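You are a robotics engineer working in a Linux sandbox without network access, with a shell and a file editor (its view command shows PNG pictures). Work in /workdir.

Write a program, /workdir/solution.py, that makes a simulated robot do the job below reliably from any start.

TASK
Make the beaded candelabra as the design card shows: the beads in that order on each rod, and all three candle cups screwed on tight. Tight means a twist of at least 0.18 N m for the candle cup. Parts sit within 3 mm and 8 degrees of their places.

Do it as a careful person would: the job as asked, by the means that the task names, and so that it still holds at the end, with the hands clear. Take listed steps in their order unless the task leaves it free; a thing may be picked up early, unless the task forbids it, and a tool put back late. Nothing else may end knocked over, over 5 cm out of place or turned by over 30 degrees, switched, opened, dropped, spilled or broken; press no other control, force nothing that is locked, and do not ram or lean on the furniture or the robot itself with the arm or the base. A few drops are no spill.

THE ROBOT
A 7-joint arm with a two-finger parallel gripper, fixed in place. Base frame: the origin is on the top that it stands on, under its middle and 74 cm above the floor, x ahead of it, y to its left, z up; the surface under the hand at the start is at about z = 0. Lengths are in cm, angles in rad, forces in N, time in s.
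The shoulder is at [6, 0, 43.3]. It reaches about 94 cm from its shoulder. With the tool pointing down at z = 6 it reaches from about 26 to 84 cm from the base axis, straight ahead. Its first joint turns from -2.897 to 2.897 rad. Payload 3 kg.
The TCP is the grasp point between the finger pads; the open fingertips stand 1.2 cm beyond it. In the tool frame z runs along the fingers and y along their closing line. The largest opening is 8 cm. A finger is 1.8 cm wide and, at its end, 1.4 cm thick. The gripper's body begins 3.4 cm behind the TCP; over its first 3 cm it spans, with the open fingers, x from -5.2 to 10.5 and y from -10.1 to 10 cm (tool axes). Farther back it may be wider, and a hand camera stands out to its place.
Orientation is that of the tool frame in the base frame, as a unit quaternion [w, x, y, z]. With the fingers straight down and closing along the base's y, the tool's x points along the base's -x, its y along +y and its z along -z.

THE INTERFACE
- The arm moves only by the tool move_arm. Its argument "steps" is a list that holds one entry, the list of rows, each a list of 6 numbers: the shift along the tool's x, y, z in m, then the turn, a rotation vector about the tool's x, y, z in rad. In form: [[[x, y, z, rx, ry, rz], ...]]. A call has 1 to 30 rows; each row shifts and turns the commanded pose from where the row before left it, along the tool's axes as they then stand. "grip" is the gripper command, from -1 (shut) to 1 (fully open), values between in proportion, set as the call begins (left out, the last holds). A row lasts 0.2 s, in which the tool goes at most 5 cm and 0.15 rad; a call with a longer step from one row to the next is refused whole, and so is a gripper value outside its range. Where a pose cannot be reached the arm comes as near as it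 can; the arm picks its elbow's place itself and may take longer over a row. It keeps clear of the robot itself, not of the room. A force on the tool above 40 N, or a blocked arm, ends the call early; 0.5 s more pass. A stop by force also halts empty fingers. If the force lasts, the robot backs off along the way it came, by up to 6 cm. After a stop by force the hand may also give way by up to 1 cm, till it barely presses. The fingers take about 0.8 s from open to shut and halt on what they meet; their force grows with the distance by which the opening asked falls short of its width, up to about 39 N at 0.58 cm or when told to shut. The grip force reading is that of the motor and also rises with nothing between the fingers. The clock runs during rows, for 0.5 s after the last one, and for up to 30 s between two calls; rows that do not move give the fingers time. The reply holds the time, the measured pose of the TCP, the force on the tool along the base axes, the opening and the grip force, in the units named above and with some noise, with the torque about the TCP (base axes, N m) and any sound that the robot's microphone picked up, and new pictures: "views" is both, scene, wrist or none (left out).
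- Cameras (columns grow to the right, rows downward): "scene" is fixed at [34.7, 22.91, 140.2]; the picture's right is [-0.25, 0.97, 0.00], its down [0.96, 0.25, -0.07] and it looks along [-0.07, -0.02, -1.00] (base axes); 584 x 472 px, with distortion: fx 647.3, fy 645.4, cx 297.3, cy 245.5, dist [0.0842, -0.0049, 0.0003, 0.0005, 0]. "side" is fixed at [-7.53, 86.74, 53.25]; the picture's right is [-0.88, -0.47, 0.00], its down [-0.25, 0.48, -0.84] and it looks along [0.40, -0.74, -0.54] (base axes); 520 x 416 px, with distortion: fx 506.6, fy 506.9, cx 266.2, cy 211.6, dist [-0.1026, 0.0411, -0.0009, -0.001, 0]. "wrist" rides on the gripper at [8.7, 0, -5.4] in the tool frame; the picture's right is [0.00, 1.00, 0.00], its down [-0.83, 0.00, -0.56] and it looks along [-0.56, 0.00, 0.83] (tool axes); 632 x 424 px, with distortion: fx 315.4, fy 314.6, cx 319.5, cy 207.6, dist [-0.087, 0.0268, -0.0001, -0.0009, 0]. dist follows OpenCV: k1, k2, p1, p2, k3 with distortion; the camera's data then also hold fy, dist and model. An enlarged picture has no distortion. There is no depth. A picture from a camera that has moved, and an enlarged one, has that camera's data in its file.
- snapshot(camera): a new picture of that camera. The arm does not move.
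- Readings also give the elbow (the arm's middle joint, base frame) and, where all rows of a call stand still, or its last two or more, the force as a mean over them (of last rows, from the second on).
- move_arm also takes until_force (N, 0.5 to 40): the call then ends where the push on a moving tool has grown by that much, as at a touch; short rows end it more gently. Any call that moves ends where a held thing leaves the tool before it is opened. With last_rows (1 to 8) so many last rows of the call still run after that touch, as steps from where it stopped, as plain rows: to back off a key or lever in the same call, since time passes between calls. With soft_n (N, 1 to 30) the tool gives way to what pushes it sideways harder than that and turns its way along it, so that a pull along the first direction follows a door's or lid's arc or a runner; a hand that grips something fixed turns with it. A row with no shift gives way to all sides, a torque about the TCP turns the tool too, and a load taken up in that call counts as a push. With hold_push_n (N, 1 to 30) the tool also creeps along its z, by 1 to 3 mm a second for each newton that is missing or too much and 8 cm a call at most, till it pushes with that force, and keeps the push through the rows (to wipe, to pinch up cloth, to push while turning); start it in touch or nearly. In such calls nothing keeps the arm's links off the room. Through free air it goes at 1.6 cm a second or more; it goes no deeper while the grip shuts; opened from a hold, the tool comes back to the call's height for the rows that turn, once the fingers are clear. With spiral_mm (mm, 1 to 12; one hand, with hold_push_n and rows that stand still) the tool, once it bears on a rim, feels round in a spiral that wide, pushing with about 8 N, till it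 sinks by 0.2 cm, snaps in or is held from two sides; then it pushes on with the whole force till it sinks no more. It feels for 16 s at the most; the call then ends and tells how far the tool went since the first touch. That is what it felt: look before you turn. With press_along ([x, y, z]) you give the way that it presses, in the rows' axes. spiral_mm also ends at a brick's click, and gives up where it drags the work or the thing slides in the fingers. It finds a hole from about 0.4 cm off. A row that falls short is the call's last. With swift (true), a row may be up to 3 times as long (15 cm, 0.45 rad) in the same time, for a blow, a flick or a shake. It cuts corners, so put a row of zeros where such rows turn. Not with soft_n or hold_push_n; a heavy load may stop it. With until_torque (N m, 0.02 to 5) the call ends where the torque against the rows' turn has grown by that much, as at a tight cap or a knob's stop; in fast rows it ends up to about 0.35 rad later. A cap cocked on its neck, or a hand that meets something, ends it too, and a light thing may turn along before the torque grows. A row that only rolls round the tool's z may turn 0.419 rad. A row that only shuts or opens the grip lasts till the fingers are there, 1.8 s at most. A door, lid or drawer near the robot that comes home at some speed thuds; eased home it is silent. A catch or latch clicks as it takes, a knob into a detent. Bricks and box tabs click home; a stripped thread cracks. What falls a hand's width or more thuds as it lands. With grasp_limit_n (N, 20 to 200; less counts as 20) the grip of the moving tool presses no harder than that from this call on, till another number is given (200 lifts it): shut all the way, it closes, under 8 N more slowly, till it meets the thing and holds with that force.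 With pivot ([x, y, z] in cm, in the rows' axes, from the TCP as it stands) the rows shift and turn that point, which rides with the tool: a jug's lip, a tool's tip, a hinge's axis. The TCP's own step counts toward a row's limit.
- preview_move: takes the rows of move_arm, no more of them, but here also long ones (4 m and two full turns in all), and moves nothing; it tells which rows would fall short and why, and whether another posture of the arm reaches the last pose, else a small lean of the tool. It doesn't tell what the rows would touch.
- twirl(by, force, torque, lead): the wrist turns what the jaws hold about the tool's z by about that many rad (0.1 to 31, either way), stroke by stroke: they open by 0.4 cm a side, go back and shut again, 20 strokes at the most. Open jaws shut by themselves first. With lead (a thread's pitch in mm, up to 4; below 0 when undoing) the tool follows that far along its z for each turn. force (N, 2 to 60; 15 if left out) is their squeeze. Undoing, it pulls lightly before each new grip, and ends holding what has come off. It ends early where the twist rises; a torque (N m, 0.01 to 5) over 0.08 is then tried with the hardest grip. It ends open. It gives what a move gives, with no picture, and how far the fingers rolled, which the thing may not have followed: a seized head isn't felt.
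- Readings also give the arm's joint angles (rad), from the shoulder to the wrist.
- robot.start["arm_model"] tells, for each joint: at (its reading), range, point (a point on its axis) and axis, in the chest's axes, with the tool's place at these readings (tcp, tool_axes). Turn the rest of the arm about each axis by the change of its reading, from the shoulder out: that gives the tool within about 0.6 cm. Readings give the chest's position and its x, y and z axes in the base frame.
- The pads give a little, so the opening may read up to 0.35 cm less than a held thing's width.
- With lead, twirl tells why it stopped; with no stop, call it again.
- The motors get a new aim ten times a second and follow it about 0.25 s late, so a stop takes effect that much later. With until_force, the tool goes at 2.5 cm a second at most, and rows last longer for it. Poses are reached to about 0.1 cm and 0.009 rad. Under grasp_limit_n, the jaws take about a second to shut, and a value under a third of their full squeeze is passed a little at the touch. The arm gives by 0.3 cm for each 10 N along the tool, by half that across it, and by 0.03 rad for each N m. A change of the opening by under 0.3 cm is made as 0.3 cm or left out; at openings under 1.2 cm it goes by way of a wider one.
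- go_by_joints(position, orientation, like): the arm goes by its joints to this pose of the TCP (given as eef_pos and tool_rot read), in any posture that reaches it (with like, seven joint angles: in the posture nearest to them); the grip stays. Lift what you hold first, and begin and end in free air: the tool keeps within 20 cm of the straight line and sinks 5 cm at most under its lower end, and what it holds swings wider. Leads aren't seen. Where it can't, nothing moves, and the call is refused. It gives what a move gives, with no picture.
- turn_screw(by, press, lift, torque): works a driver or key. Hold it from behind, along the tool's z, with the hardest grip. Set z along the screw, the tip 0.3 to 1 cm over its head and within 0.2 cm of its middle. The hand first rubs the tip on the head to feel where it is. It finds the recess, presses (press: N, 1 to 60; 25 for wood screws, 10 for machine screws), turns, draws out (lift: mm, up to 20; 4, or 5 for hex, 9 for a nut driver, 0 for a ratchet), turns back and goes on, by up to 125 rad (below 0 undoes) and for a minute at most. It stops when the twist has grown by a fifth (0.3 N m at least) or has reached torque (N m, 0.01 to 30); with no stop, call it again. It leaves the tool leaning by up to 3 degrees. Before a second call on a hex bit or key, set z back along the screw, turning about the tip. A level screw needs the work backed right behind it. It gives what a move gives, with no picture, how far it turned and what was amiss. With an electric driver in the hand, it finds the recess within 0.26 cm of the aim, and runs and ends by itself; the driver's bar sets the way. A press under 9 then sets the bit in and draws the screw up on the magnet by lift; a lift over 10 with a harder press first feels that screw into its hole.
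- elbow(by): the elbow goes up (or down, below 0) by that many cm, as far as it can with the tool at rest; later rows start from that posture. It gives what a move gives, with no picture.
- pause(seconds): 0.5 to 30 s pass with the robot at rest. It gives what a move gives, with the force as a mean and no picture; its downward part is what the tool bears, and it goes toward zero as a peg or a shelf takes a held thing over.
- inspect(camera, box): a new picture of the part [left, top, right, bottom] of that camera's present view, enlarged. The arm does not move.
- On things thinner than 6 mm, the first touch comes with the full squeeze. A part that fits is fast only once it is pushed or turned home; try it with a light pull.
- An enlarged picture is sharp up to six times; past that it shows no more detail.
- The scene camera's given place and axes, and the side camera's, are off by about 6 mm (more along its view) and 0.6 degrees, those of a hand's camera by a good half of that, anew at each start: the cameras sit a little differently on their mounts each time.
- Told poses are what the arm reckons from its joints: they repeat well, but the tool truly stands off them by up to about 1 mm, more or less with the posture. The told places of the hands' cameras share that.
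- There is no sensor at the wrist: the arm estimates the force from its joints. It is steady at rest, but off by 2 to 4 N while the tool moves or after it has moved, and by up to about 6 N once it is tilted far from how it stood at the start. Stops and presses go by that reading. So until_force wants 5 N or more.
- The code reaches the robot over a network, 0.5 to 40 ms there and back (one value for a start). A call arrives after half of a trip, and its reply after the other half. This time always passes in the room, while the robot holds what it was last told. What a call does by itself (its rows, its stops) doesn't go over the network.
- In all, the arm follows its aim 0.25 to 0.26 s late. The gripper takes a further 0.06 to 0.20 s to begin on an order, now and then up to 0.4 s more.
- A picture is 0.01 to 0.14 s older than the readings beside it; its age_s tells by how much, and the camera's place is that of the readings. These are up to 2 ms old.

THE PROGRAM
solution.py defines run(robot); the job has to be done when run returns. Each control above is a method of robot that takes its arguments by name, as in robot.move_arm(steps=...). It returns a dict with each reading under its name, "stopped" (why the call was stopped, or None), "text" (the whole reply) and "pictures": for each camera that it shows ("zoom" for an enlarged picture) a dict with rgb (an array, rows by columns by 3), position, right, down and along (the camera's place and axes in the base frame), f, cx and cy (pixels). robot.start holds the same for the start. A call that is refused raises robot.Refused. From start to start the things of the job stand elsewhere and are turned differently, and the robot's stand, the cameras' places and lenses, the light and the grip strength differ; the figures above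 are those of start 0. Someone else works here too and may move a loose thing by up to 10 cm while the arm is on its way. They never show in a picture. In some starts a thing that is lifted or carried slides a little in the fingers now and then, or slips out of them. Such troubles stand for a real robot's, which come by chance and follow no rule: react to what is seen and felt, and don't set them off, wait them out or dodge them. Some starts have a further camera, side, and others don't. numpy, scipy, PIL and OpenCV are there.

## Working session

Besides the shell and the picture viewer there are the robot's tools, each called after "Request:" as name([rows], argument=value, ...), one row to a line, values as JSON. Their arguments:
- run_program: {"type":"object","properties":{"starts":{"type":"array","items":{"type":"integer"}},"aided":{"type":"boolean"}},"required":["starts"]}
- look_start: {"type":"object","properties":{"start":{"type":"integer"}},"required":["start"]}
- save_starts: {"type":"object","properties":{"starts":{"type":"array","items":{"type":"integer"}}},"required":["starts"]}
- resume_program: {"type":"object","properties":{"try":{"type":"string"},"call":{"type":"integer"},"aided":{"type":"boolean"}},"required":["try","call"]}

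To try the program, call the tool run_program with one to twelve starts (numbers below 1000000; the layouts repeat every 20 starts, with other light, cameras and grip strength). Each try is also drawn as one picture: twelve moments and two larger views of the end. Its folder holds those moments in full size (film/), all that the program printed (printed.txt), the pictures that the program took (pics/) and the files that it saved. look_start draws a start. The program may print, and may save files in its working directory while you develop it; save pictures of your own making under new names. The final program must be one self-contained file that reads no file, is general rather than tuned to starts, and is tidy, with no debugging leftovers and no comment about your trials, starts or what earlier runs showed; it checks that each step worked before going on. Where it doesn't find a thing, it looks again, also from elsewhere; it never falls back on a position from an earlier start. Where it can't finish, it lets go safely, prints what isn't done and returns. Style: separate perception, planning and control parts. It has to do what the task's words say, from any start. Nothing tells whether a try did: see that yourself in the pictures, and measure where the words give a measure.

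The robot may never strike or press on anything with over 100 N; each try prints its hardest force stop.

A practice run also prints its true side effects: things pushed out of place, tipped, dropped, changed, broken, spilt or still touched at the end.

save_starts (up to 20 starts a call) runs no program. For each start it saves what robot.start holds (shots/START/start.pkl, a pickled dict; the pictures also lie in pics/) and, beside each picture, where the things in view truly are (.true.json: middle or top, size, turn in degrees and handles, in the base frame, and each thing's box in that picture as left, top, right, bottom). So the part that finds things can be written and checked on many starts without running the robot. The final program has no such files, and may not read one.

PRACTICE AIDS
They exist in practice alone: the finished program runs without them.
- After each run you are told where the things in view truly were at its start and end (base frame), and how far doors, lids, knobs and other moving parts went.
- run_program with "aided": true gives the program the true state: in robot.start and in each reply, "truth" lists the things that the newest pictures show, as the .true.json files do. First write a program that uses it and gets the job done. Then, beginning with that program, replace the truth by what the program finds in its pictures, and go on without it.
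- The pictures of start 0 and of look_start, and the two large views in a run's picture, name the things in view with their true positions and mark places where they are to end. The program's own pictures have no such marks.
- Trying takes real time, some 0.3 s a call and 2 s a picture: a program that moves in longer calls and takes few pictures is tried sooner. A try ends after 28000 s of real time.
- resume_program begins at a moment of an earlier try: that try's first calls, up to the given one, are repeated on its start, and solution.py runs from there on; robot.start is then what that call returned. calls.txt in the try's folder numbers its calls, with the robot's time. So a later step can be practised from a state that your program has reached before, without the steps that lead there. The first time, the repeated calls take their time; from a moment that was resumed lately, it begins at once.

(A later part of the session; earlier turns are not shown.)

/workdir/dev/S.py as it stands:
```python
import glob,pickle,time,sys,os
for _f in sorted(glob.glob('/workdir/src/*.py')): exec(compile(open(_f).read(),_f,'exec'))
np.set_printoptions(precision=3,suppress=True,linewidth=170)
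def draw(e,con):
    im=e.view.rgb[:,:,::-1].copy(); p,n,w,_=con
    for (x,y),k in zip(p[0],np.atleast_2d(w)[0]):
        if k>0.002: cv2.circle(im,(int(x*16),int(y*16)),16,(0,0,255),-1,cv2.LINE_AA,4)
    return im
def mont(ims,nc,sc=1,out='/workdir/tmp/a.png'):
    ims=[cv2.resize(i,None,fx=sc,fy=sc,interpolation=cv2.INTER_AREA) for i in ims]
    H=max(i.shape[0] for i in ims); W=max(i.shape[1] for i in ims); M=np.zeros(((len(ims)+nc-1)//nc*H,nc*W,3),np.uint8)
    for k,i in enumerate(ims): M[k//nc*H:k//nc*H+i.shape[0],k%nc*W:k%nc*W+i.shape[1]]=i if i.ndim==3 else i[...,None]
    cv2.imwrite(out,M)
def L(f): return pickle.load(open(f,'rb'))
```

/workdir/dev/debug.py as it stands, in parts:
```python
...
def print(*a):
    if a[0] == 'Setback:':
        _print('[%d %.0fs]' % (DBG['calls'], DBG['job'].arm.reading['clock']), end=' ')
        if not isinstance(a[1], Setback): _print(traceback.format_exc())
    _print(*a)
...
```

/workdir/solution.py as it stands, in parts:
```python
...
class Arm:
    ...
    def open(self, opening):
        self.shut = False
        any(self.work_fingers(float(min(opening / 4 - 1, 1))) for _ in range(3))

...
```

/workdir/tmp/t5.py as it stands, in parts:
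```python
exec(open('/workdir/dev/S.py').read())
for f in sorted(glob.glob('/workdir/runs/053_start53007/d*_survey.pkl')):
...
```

Request:
run_program(starts=[140000,151004,162006,173009,184015,195016,206017,217019,228002,239005])

```text
start 140000: the program ran to its end; ended at 2606 s after 2324 calls; force stops 0; side effects: none; picture: runs/054_start140000/film.png
truly, at the start (base frame, cm): candelabra base middle [29.0, 13.2, 7.5], turned -109.0 degrees; spacer bead middle [35.9, 37.7, 1.3], turned -59.0 degrees; round bead middle [32.5, 42.7, 2.1], turned -85.0 degrees; barrel bead middle [19.7, 49.1, 1.3], turned -81.0 degrees; spacer bead middle [27.6, 47.2, 1.3], turned 99.0 degrees; spacer bead middle [27.6, -12.7, 1.3], turned -62.0 degrees; round bead middle [21.8, -10.7, 1.4], turned -78.0 degrees; barrel bead middle [32.1, -0.9, 1.2], turned -167.0 degrees; spacer bead middle [41.8, -10.4, 1.3], turned -56.0 degrees; spacer bead middle [22.2, -21.9, 0.8], turned -139.0 degrees; round bead middle [41.9, 48.9, 2.1], turned -179.0 degrees; disc bead middle [35.9, -6.0, 1.4], turned 71.0 degrees; barrel bead middle [32.4, 26.9, 1.3], turned -172.0 degrees; disc bead middle [32.3, -13.6, 1.4], turned 5.0 degrees; round bead middle [26.0, 39.2, 2.1], turned -76.0 degrees; spacer bead middle [30.4, -18.0, 1.3], turned 86.0 degrees
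truly, at the end (base frame, cm): candelabra base middle [29.1, 13.1, 7.5], turned -109.0 degrees; spacer bead middle [26.3, 5.1, 9.0], turned 55.0 degrees; round bead middle [31.9, 21.2, 4.7], turned 128.0 degrees; barrel bead middle [29.1, 13.1, 8.4], turned -108.0 degrees; spacer bead middle [31.9, 21.2, 9.0], turned 113.0 degrees; spacer bead middle [26.4, 5.1, 3.0], turned 44.0 degrees; round bead middle [26.4, 5.1, 4.7], turned -128.0 degrees; barrel bead middle [31.9, 21.2, 7.3], turned -35.0 degrees; spacer bead middle [31.9, 21.2, 3.0], turned 86.0 degrees; spacer bead middle [29.1, 13.1, 3.1], turned -44.0 degrees; round bead middle [29.2, 13.1, 4.7], turned -161.0 degrees; disc bead middle [29.1, 13.1, 6.5], turned 83.0 degrees; barrel bead middle [26.3, 5.1, 7.3], turned 70.0 degrees; disc bead middle [29.1, 13.2, 10.2], turned 74.0 degrees; round bead middle [29.1, 13.2, 12.0], turned 156.0 degrees; spacer bead middle [29.1, 13.2, 13.7], turned -73.0 degrees
Setback: the hand was stopped on its way: stopped in row 2: the held thing left the tool; the commanded pose is now the measured one
Setback: the gold part has left the fingers
Setback: the gold part is not where it was
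Setback: the hand was stopped on its way: stopped in row 1: the force on the tool changed by as much as was asked; the commanded pose now lies on the row's line, as far along as the tool got
Setback: the green part has left the fingers
Setback: the blue part has left the fingers
Setback: the hand was stopped on its way: stopped in row 2: the held thing left the tool; the commanded pose is now the measured one
Setback: the blue part has left the fingers
Setback: the blue part is not where it was
The first outer cup is tight at a twist of 0.32 N m.
The second outer cup is tight at a twist of 0.33 N m.
The middle cup is tight at a twist of 0.39 N m.
The candelabra is complete.

start 151004: the program ran to its end; ended at 1993 s after 1705 calls; force stops 0; side effects: none; picture: runs/054_start151004/film.png
truly, at the start (base frame, cm): candelabra base middle [35.6, 13.0, 7.5], turned -93.0 degrees; spacer bead middle [27.0, 46.1, 1.3], turned -8.0 degrees; round bead middle [40.8, 33.3, 2.1], turned -40.0 degrees; barrel bead middle [33.0, 48.8, 2.1], turned 170.0 degrees; spacer bead middle [35.7, 29.3, 0.5], turned 109.0 degrees; spacer bead middle [28.0, -20.7, 1.3], turned 155.0 degrees; round bead middle [22.3, -25.5, 1.4], turned -75.0 degrees; barrel bead middle [27.1, -13.7, 2.1], turned -125.0 degrees; spacer bead middle [37.2, -11.1, 1.3], turned 98.0 degrees; spacer bead middle [22.0, -12.0, 0.7], turned 171.0 degrees; round bead middle [21.3, 55.4, 1.5], turned -64.0 degrees; disc bead middle [34.2, -3.2, 1.1], turned 15.0 degrees; barrel bead middle [30.8, 33.5, 2.1], turned 161.0 degrees; disc bead middle [33.0, -16.6, 1.4], turned -110.0 degrees; round bead middle [32.4, 43.5, 2.1], turned -144.0 degrees; spacer bead middle [42.5, -4.8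, 1.3], turned 33.0 degrees
truly, at the end (base frame, cm): candelabra base middle [35.4, 13.0, 7.5], turned -92.0 degrees; spacer bead middle [35.4, 13.0, 3.0], turned -21.0 degrees; round bead middle [35.1, 4.6, 4.7], turned 58.0 degrees; barrel bead middle [35.4, 13.1, 8.4], turned 30.0 degrees; spacer bead middle [35.2, 4.5, 3.0], turned 72.0 degrees; spacer bead middle [35.4, 13.1, 13.7], turned -109.0 degrees; round bead middle [35.6, 21.5, 4.7], turned 163.0 degrees; barrel bead middle [35.6, 21.5, 7.3], turned -19.0 degrees; spacer bead middle [35.7, 21.5, 3.0], turned -3.0 degrees; spacer bead middle [35.6, 21.5, 9.0], turned -48.0 degrees; round bead middle [35.4, 13.1, 12.0], turned -122.0 degrees; disc bead middle [35.4, 13.1, 6.5], turned 136.0 degrees; barrel bead middle [35.1, 4.6, 7.3], turned 53.0 degrees; disc bead middle [35.4, 13.0, 10.2], turned 124.0 degrees; round bead middle [35.4, 13.1, 4.7], turned -4.0 degrees; spacer bead middle [35.1, 4.6, 9.0], turned -80.0 degrees
Setback: the blue part is not where it was
Setback: the purple part cannot be made out between the fingers
The first outer cup is tight at a twist of 0.31 N m.
The second outer cup is tight at a twist of 0.37 N m.
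The middle cup is tight at a twist of 0.30 N m.
The candelabra is complete.

start 162006: the program ran to its end; ended at 1932 s after 1622 calls; force stops 0; side effects: none; picture: runs/054_start162006/film.png
truly, at the start (base frame, cm): candelabra base middle [37.5, 11.5, 7.5], turned -89.0 degrees; spacer bead middle [31.0, 42.2, 1.3], turned 0.0 degrees; round bead middle [26.5, 43.6, 2.1], turned 130.0 degrees; barrel bead middle [33.0, 48.8, 2.1], turned 170.0 degrees; spacer bead middle [26.5, 33.2, 1.3], turned -150.0 degrees; spacer bead middle [26.5, -16.6, 1.3], turned 90.0 degrees; round bead middle [30.5, -27.3, 1.5], turned -7.0 degrees; barrel bead middle [27.3, 0.2, 1.3], turned -16.0 degrees; spacer bead middle [40.9, -10.2, 1.3], turned -69.0 degrees; spacer bead middle [38.3, -25.1, 0.8], turned 133.0 degrees; round bead middle [39.7, 49.9, 2.1], turned 122.0 degrees; disc bead middle [34.9, -10.6, 1.4], turned -139.0 degrees; barrel bead middle [33.0, 33.2, 2.1], turned -150.0 degrees; disc bead middle [34.8, -19.6, 1.4], turned 96.0 degrees; round bead middle [26.5, 38.4, 2.1], turned -70.0 degrees; spacer bead middle [26.6, -7.9, 1.3], turned 160.0 degrees
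truly, at the end (base frame, cm): candelabra base middle [37.3, 11.4, 7.5], turned -88.0 degrees; spacer bead middle [37.4, 11.4, 3.0], turned 75.0 degrees; round bead middle [37.6, 3.0, 4.7], turned 55.0 degrees; barrel bead middle [37.4, 11.5, 8.4], turned 31.0 degrees; spacer bead middle [37.1, 19.9, 3.0], turned -54.0 degrees; spacer bead middle [37.1, 20.0, 9.0], turned 12.0 degrees; round bead middle [37.1, 20.0, 4.7], turned -121.0 degrees; barrel bead middle [37.6, 2.9, 7.3], turned -108.0 degrees; spacer bead middle [37.6, 3.0, 9.0], turned -107.0 degrees; spacer bead middle [37.3, 11.5, 13.7], turned 41.0 degrees; round bead middle [37.3, 11.5, 12.0], turned -3.0 degrees; disc bead middle [37.3, 11.4, 6.5], turned 65.0 degrees; barrel bead middle [37.1, 20.0, 7.3], turned 68.0 degrees; disc bead middle [37.4, 11.4, 10.2], turned 71.0 degrees; round bead middle [37.3, 11.4, 4.7], turned -128.0 degrees; spacer bead middle [37.5, 3.0, 3.0], turned -104.0 degrees
The first outer cup is tight at a twist of 0.39 N m.
Setback: the cup part is not where it was
The second outer cup is tight at a twist of 0.37 N m.
The middle cup is tight at a twist of 0.34 N m.
The candelabra is complete.

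start 173009: the program ran to its end; ended at 1796 s after 1538 calls; force stops 0; side effects: none; picture: runs/054_start173009/film.png
truly, at the start (base frame, cm): candelabra base middle [33.3, 14.6, 7.5], turned 165.0 degrees; spacer bead middle [35.0, 43.0, 1.3], turned 68.0 degrees; round bead middle [32.6, 31.3, 2.1], turned -91.0 degrees; barrel bead middle [38.4, 48.3, 2.1], turned 93.0 degrees; spacer bead middle [27.3, 40.7, 1.3], turned 107.0 degrees; spacer bead middle [32.7, -13.2, 1.3], turned -135.0 degrees; round bead middle [31.7, -21.2, 2.1], turned 118.0 degrees; barrel bead middle [26.5, -6.2, 2.1], turned 170.0 degrees; spacer bead middle [41.7, -9.9, 1.3], turned -15.0 degrees; spacer bead middle [26.1, -25.7, 0.5], turned 122.0 degrees; round bead middle [32.8, 56.8, 1.3], turned -86.0 degrees; disc bead middle [34.7, -5.8, 1.4], turned 170.0 degrees; barrel bead middle [38.7, 29.9, 2.1], turned 97.0 degrees; disc bead middle [40.5, -4.1, 1.4], turned 46.0 degrees; round bead middle [30.1, 45.3, 2.1], turned 147.0 degrees; spacer bead middle [27.7, -11.4, 1.3], turned 170.0 degrees
truly, at the end (base frame, cm): candelabra base middle [33.2, 14.6, 7.5], turned 164.0 degrees; spacer bead middle [33.3, 14.6, 3.0], turned -33.0 degrees; round bead middle [41.5, 12.4, 4.7], turned -106.0 degrees; barrel bead middle [33.3, 14.6, 8.4], turned -57.0 degrees; spacer bead middle [41.4, 12.3, 9.0], turned -112.0 degrees; spacer bead middle [25.0, 16.9, 9.0], turned -126.0 degrees; round bead middle [25.1, 16.9, 4.7], turned 54.0 degrees; barrel bead middle [25.0, 16.9, 7.3], turned -180.0 degrees; spacer bead middle [41.4, 12.3, 3.0], turned 164.0 degrees; spacer bead middle [33.3, 14.6, 13.7], turned -29.0 degrees; round bead middle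 [33.2, 14.7, 12.0], turned -15.0 degrees; disc bead middle [33.2, 14.6, 10.2], turned -176.0 degrees; barrel bead middle [41.5, 12.4, 7.3], turned -107.0 degrees; disc bead middle [33.2, 14.7, 6.5], turned 112.0 degrees; round bead middle [33.2, 14.7, 4.7], turned -179.0 degrees; spacer bead middle [25.0, 16.9, 3.0], turned -108.0 degrees
Setback: the blue part has left the fingers
Setback: the green part has left the fingers
The first outer cup is tight at a twist of 0.43 N m.
The second outer cup is tight at a twist of 0.36 N m.
The middle cup is tight at a twist of 0.34 N m.
The candelabra is complete.

start 184015: the program ran to its end; ended at 1942 s after 1722 calls; force stops 0; side effects: none; picture: runs/054_start184015/film.png
truly, at the start (base frame, cm): candelabra base middle [25.2, 14.7, 7.5], turned 108.0 degrees; spacer bead middle [16.9, 38.6, 1.3], turned -31.0 degrees; round bead middle [22.7, 34.2, 1.5], turned 36.0 degrees; barrel bead middle [-1.4, 30.0, 1.2], turned -154.0 degrees; spacer bead middle [3.0, 36.6, 1.3], turned -173.0 degrees; spacer bead middle [41.6, -2.9, 1.3], turned -129.0 degrees; round bead middle [51.4, -9.5, 2.1], turned 153.0 degrees; barrel bead middle [37.3, 0.2, 2.1], turned -145.0 degrees; spacer bead middle [45.8, -6.2, 1.3], turned -66.0 degrees; spacer bead middle [47.2, -12.6, 1.3], turned -172.0 degrees; round bead middle [20.3, 47.9, 1.5], turned -60.0 degrees; disc bead middle [39.8, 5.3, 1.4], turned 97.0 degrees; barrel bead middle [7.7, 33.3, 2.1], turned -25.0 degrees; disc bead middle [49.2, -2.5, 1.4], turned -65.0 degrees; round bead middle [10.4, 36.9, 2.1], turned -128.0 degrees; spacer bead middle [45.3, 8.8, 1.3], turned -71.0 degrees
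truly, at the end (base frame, cm): candelabra base middle [25.1, 14.5, 7.5], turned 107.0 degrees; spacer bead middle [27.7, 6.4, 9.0], turned -104.0 degrees; round bead middle [27.6, 6.4, 4.7], turned 134.0 degrees; barrel bead middle [25.1, 14.5, 8.4], turned -149.0 degrees; spacer bead middle [25.1, 14.6, 3.0], turned -8.0 degrees; spacer bead middle [27.7, 6.5, 3.0], turned 144.0 degrees; round bead middle [22.5, 22.6, 4.7], turned 94.0 degrees; barrel bead middle [27.7, 6.4, 7.3], turned -115.0 degrees; spacer bead middle [22.6, 22.6, 9.0], turned 142.0 degrees; spacer bead middle [25.1, 14.5, 13.7], turned 100.0 degrees; round bead middle [25.1, 14.5, 12.0], turned -105.0 degrees; disc bead middle [25.1, 14.6, 6.5], turned -69.0 degrees; barrel bead middle [22.6, 22.7, 7.3], turned 142.0 degrees; disc bead middle [25.1, 14.5, 10.2], turned 39.0 degrees; round bead middle [25.1, 14.5, 4.7], turned 144.0 degrees; spacer bead middle [22.6, 22.6, 3.0], turned -173.0 degrees
The first outer cup is tight at a twist of 0.45 N m.
The second outer cup is tight at a twist of 0.38 N m.
The middle cup is tight at a twist of 0.42 N m.
The candelabra is complete.

start 195016: the program ran to its end; ended at 2253 s after 1892 calls; force stops 0; side effects: none; picture: runs/054_start195016/film.png
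truly, at the start (base frame, cm): candelabra base middle [32.6, 13.0, 7.5], turned -84.0 degrees; spacer bead middle [34.6, 44.0, 1.3], turned 174.0 degrees; round bead middle [29.6, 43.9, 2.1], turned 94.0 degrees; barrel bead middle [31.1, 50.2, 2.1], turned -156.0 degrees; spacer bead middle [26.6, 30.1, 0.9], turned 71.0 degrees; spacer bead middle [24.5, -17.1, 1.3], turned 19.0 degrees; round bead middle [51.4, -12.9, 1.5], turned 53.0 degrees; barrel bead middle [27.3, 0.3, 1.3], turned -45.0 degrees; spacer bead middle [39.1, -10.4, 1.3], turned 157.0 degrees; spacer bead middle [33.2, -24.8, 0.9], turned 141.0 degrees; round bead middle [25.6, 56.8, 1.5], turned -49.0 degrees; disc bead middle [34.4, -6.5, 1.4], turned 74.0 degrees; barrel bead middle [39.6, 33.5, 2.1], turned 12.0 degrees; disc bead middle [32.2, -14.0, 1.4], turned -54.0 degrees; round bead middle [32.3, 38.7, 2.1], turned -115.0 degrees; spacer bead middle [41.9, -4.0, 1.3], turned -105.0 degrees
truly, at the end (base frame, cm): candelabra base middle [32.4, 12.9, 7.5], turned -84.0 degrees; spacer bead middle [32.4, 13.0, 3.0], turned 28.0 degrees; round bead middle [31.4, 21.4, 4.7], turned -175.0 degrees; barrel bead middle [32.4, 12.9, 8.4], turned -84.0 degrees; spacer bead middle [33.3, 4.5, 3.0], turned -109.0 degrees; round bead middle [33.3, 4.5, 4.7], turned 86.0 degrees; barrel bead middle [33.4, 4.5, 7.3], turned -165.0 degrees; spacer bead middle [31.5, 21.4, 3.0], turned 12.0 degrees; spacer bead middle [32.4, 12.9, 13.7], turned 80.0 degrees; round bead middle [32.4, 13.0, 12.0], turned 56.0 degrees; disc bead middle [32.4, 13.0, 6.5], turned -155.0 degrees; barrel bead middle [31.4, 21.4, 7.3], turned -13.0 degrees; disc bead middle [32.4, 12.9, 10.2], turned 6.0 degrees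; round bead middle [32.4, 13.0, 4.7], turned 36.0 degrees; spacer bead middle [33.3, 4.5, 9.0], turned -11.0 degrees; candle cup middle [32.4, 12.9, 15.9], turned -79.0 degrees
Setback: the teal part has shifted in the fingers
Setback: the teal part is not where it was
Setback: the green part cannot be lined up with the middle rod
The first outer cup is tight at a twist of 0.39 N m.
The second outer cup is tight at a twist of 0.41 N m.
The middle cup is tight at a twist of 0.34 N m.
The candelabra is complete.

start 206017: the program ran to its end; ended at 2166 s after 1833 calls; force stops 1, the hardest at 40 N; side effects: none; picture: runs/054_start206017/film.png
truly, at the start (base frame, cm): 
truly, at the end (base frame, cm): candelabra base middle [41.8, 0.2, 7.5], turned -171.0 degrees; spacer bead middle [50.2, 1.5, 3.0], turned 132.0 degrees; round bead middle [50.2, 1.5, 4.7], turned -108.0 degrees; barrel bead middle [41.8, 0.3, 8.4], turned 105.0 degrees; spacer bead middle [41.8, 0.3, 13.7], turned -163.0 degrees; spacer bead middle [41.8, 0.2, 3.0], turned 44.0 degrees; round bead middle [33.5, -1.0, 4.7], turned -132.0 degrees; barrel bead middle [33.5, -1.0, 7.3], turned 42.0 degrees; spacer bead middle [33.4, -1.1, 3.0], turned -153.0 degrees; round bead middle [41.9, 0.3, 12.0], turned 95.0 degrees; disc bead middle [41.9, 0.2, 6.5], turned -54.0 degrees; barrel bead middle [50.2, 1.5, 7.3], turned 97.0 degrees; disc bead middle [41.8, 0.3, 10.2], turned 48.0 degrees; round bead middle [41.8, 0.2, 4.7], turned 74.0 degrees; spacer bead middle [33.5, -1.0, 9.0], turned -132.0 degrees; candle cup middle [41.8, 0.2, 15.9], turned 148.0 degrees
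Setback: the gold part is not where it was
The first outer cup is tight at a twist of 0.36 N m.
The second outer cup is tight at a twist of 0.38 N m.
The middle cup is tight at a twist of 0.39 N m.
The candelabra is complete.

start 217019: the program ran to its end; ended at 2172 s after 2328 calls; force stops 0; side effects: none; picture: runs/054_start217019/film.png
truly, at the start (base frame, cm): candelabra base middle [36.4, 3.7, 7.5], turned -90.0 degrees; spacer bead middle [38.7, 32.6, 1.3], turned -21.0 degrees; round bead middle [32.4, 25.3, 2.1], turned -123.0 degrees; barrel bead middle [33.0, 38.8, 2.1], turned 170.0 degrees; spacer bead middle [40.4, 19.3, 0.5], turned -28.0 degrees; spacer bead middle [26.5, -26.6, 1.3], turned 90.0 degrees; round bead middle [48.1, -21.7, 1.3], turned -166.0 degrees; barrel bead middle [37.9, -20.3, 2.1], turned -54.0 degrees; spacer bead middle [30.9, -25.7, 1.3], turned -7.0 degrees; spacer bead middle [26.5, -31.8, 1.3], turned 90.0 degrees; round bead middle [23.0, 42.8, 1.3], turned 2.0 degrees; disc bead middle [42.7, -12.3, 0.9], turned -157.0 degrees; barrel bead middle [34.5, 33.5, 2.1], turned -80.0 degrees; disc bead middle [33.5, -13.0, 1.0], turned 30.0 degrees; round bead middle [25.5, 26.2, 2.1], turned -99.0 degrees; spacer bead middle [28.0, -19.7, 1.3], turned 112.0 degrees
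truly, at the end (base frame, cm): candelabra base middle [36.1, 3.7, 7.5], turned -90.0 degrees; spacer bead middle [36.1, 12.2, 3.0], turned -74.0 degrees; round bead middle [36.1, -4.8, 4.7], turned -129.0 degrees; barrel bead middle [36.2, 3.7, 8.4], turned 37.0 degrees; spacer bead middle [36.1, -4.8, 3.0], turned -73.0 degrees; spacer bead middle [36.2, 3.7, 3.0], turned -42.0 degrees; round bead middle [36.1, 12.2, 4.7], turned -11.0 degrees; barrel bead middle [36.1, -4.7, 7.3], turned 139.0 degrees; spacer bead middle [36.1, 12.3, 9.0], turned 55.0 degrees; spacer bead middle [36.1, 3.7, 13.7], turned 158.0 degrees; round bead middle [36.1, 3.6, 12.0], turned 17.0 degrees; disc bead middle [36.1, 3.7, 6.5], turned 143.0 degrees; barrel bead middle [36.1, 12.2, 7.3], turned 102.0 degrees; disc bead middle [36.1, 3.7, 10.2], turned 132.0 degrees; round bead middle [36.2, 3.7, 4.7], turned -179.0 degrees; spacer bead middle [36.2, -4.8, 9.0], turned 102.0 degrees
The first outer cup is tight at a twist of 0.34 N m.
The second outer cup is tight at a twist of 0.42 N m.
The middle cup is tight at a twist of 0.42 N m.
The candelabra is complete.

start 228002: the program ran to its end; ended at 3729 s after 2947 calls; force stops 0; side effects: none; picture: runs/054_start228002/film.png
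truly, at the start (base frame, cm): candelabra base middle [30.8, -3.6, 7.5], turned -14.0 degrees; spacer bead middle [53.2, 13.4, 1.3], turned -72.0 degrees; round bead middle [49.2, 19.5, 2.1], turned 82.0 degrees; barrel bead middle [57.4, 18.1, 2.1], turned 122.0 degrees; spacer bead middle [41.4, 12.6, 1.3], turned 162.0 degrees; spacer bead middle [6.3, -21.7, 1.3], turned -39.0 degrees; round bead middle [1.0, -41.9, 1.3], turned 46.0 degrees; barrel bead middle [11.6, -17.3, 2.1], turned -68.0 degrees; spacer bead middle [22.1, -31.1, 1.3], turned -75.0 degrees; spacer bead middle [-0.1, -24.5, 0.5], turned 25.0 degrees; round bead middle [53.1, 23.0, 2.1], turned 82.0 degrees; disc bead middle [24.5, -26.0, 1.4], turned -107.0 degrees; barrel bead middle [45.7, 7.7, 2.1], turned 162.0 degrees; disc bead middle [16.6, -28.9, 1.4], turned -117.0 degrees; round bead middle [45.3, 16.1, 2.1], turned -118.0 degrees; spacer bead middle [14.2, -24.0, 1.3], turned 171.0 degrees
truly, at the end (base frame, cm): candelabra base middle [30.8, -3.4, 7.5], turned -16.0 degrees; spacer bead middle [39.0, -5.8, 9.0], turned -78.0 degrees; round bead middle [38.9, -5.7, 4.7], turned 42.0 degrees; barrel bead middle [30.7, -3.4, 8.4], turned 43.0 degrees; spacer bead middle [38.9, -5.8, 3.0], turned -71.0 degrees; spacer bead middle [22.6, -1.1, 3.0], turned 76.0 degrees; round bead middle [22.6, -1.1, 4.7], turned 30.0 degrees; barrel bead middle [22.6, -1.1, 7.3], turned 24.0 degrees; round bead middle [30.7, -3.4, 12.0], turned 34.0 degrees; disc bead middle [30.8, -3.5, 6.5], turned -107.0 degrees; barrel bead middle [38.9, -5.8, 7.3], turned -105.0 degrees; disc bead middle [30.8, -3.5, 10.2], turned -33.0 degrees; round bead middle [30.8, -3.4, 4.7], turned 88.0 degrees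; spacer bead middle [22.6, -1.1, 9.0], turned 58.0 degrees; candle cup middle [22.6, -1.1, 11.2], turned 95.0 degrees; candle cup middle [30.8, -3.4, 15.9], turned -174.0 degrees
Setback: the fingers do not get hold of the gold part
Setback: the fingers do not get hold of the gold part
Setback: the fingers do not get hold of the gold part
Setback: the fingers do not get hold of the gold part
Setback: the fingers do not get hold of the gold part
The first outer cup is tight at a twist of 0.39 N m.
Setback: the second outer cup does not get tight
The second outer cup is tight at a twist of 0.27 N m.
The middle cup is tight at a twist of 0.41 N m.
The candelabra is complete.

start 239005: the program ran to its end; ended at 1637 s after 1391 calls; force stops 2, the hardest at 52 N; side effects: none; picture: runs/054_start239005/film.png
truly, at the start (base frame, cm): candelabra base middle [34.5, 14.1, 7.5], turned -114.0 degrees; spacer bead middle [31.5, 42.0, 1.3], turned -84.0 degrees; round bead middle [26.5, 43.6, 2.1], turned 130.0 degrees; barrel bead middle [35.0, 48.0, 2.1], turned -137.0 degrees; spacer bead middle [32.1, 34.3, 1.3], turned 76.0 degrees; spacer bead middle [26.7, -16.9, 1.3], turned 94.0 degrees; round bead middle [29.8, -22.2, 2.1], turned -118.0 degrees; barrel bead middle [25.9, -6.6, 2.1], turned 174.0 degrees; spacer bead middle [41.6, -9.3, 1.3], turned 169.0 degrees; spacer bead middle [41.3, -21.6, 1.3], turned 119.0 degrees; round bead middle [18.0, 50.3, 1.3], turned -139.0 degrees; disc bead middle [25.8, -11.5, 1.4], turned 22.0 degrees; barrel bead middle [39.5, 33.2, 2.1], turned -121.0 degrees; disc bead middle [33.8, -11.9, 1.4], turned -29.0 degrees; round bead middle [27.7, 35.5, 2.1], turned -79.0 degrees; spacer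 bead middle [33.4, -2.1, 0.5], turned 63.0 degrees
truly, at the end (base frame, cm): candelabra base middle [34.6, 13.8, 7.5], turned -113.0 degrees; spacer bead middle [37.8, 21.7, 3.0], turned 107.0 degrees; round bead middle [31.3, 6.0, 4.7], turned -8.0 degrees; barrel bead middle [34.6, 13.8, 8.4], turned 19.0 degrees; spacer bead middle [31.3, 6.0, 9.0], turned 127.0 degrees; spacer bead middle [34.6, 13.8, 13.7], turned 172.0 degrees; round bead middle [37.8, 21.7, 4.7], turned 9.0 degrees; barrel bead middle [37.8, 21.7, 7.3], turned -16.0 degrees; spacer bead middle [37.8, 21.7, 9.0], turned -126.0 degrees; spacer bead middle [34.5, 13.8, 3.0], turned -136.0 degrees; round bead middle [34.6, 13.8, 12.0], turned 140.0 degrees; disc bead middle [34.6, 13.8, 10.2], turned -81.0 degrees; barrel bead middle [31.3, 6.0, 7.3], turned -127.0 degrees; disc bead middle [34.6, 13.8, 6.5], turned -41.0 degrees; round bead middle [34.6, 13.8, 4.7], turned 89.0 degrees; spacer bead middle [31.3, 6.0, 3.0], turned 74.0 degrees
The first outer cup is tight at a twist of 0.36 N m.
The second outer cup is tight at a twist of 0.40 N m.
The middle cup is tight at a twist of 0.41 N m.
The candelabra is complete.
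```

```bash
cd /workdir && cat src/*.py | cmp - solution.py && echo "solution.py is the tested plain build"; timeout 100 python3 - <<'EOF'
exec(open('/workdir/dev/S.py').read())
import json
B={140000:(29.1,13.1),151004:(35.4,13),162006:(37.3,11.4),173009:(33.2,14.6),184015:(25.1,14.5),195016:(32.4,12.9),206017:(41.8,.2),217019:(36.1,3.7),228002:(30.8,-3.4),239005:(34.6,13.8)}
print(sorted(os.listdir('runs/054_start140000/film'))[-5:])
ims=[]
for s in B:
    im=cv2.imread('runs/054_start%d/film.png'%s); h,w=im.shape[:2]
    im=im[int(h*0.55):].copy(); cv2.putText(im,str(s),(10,60),0,1.5,(0,0,255),3); ims.append(im)
print(h,w)
mont(ims,2,min(1,950/w))
EOF
```

```text
solution.py is the tested plain build
['07_1140s.png', '08_1403s.png', '09_1914s.png', '10_2235s.png', '11_2606s.png']
1000 1280
```

View /workdir/tmp/a.png

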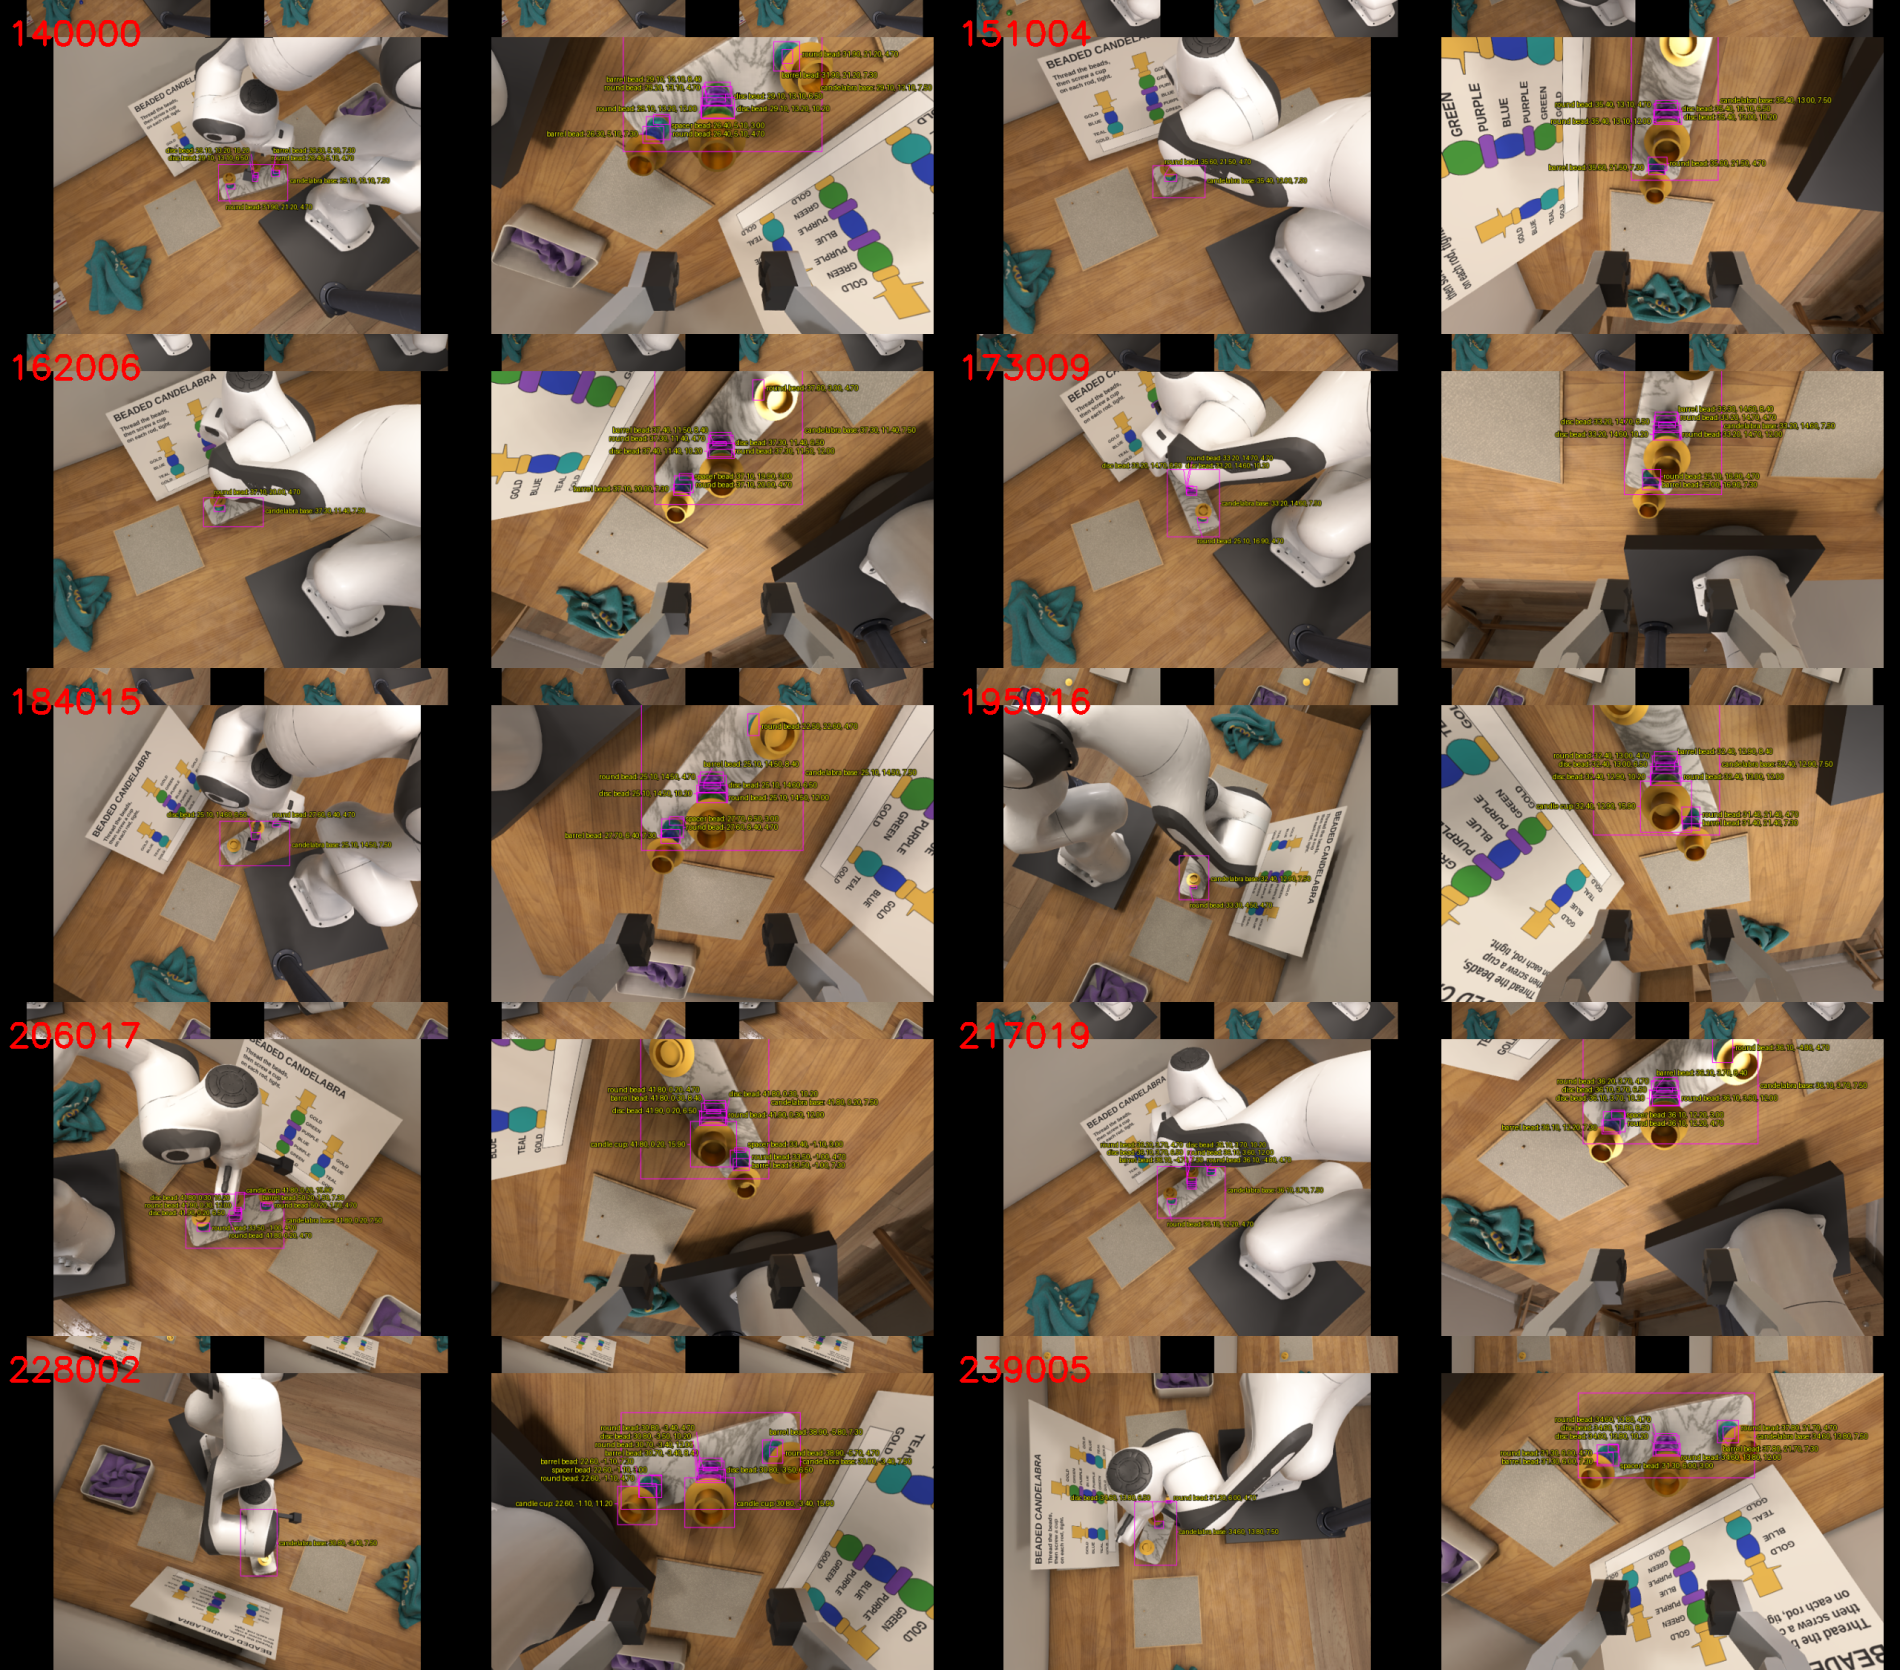

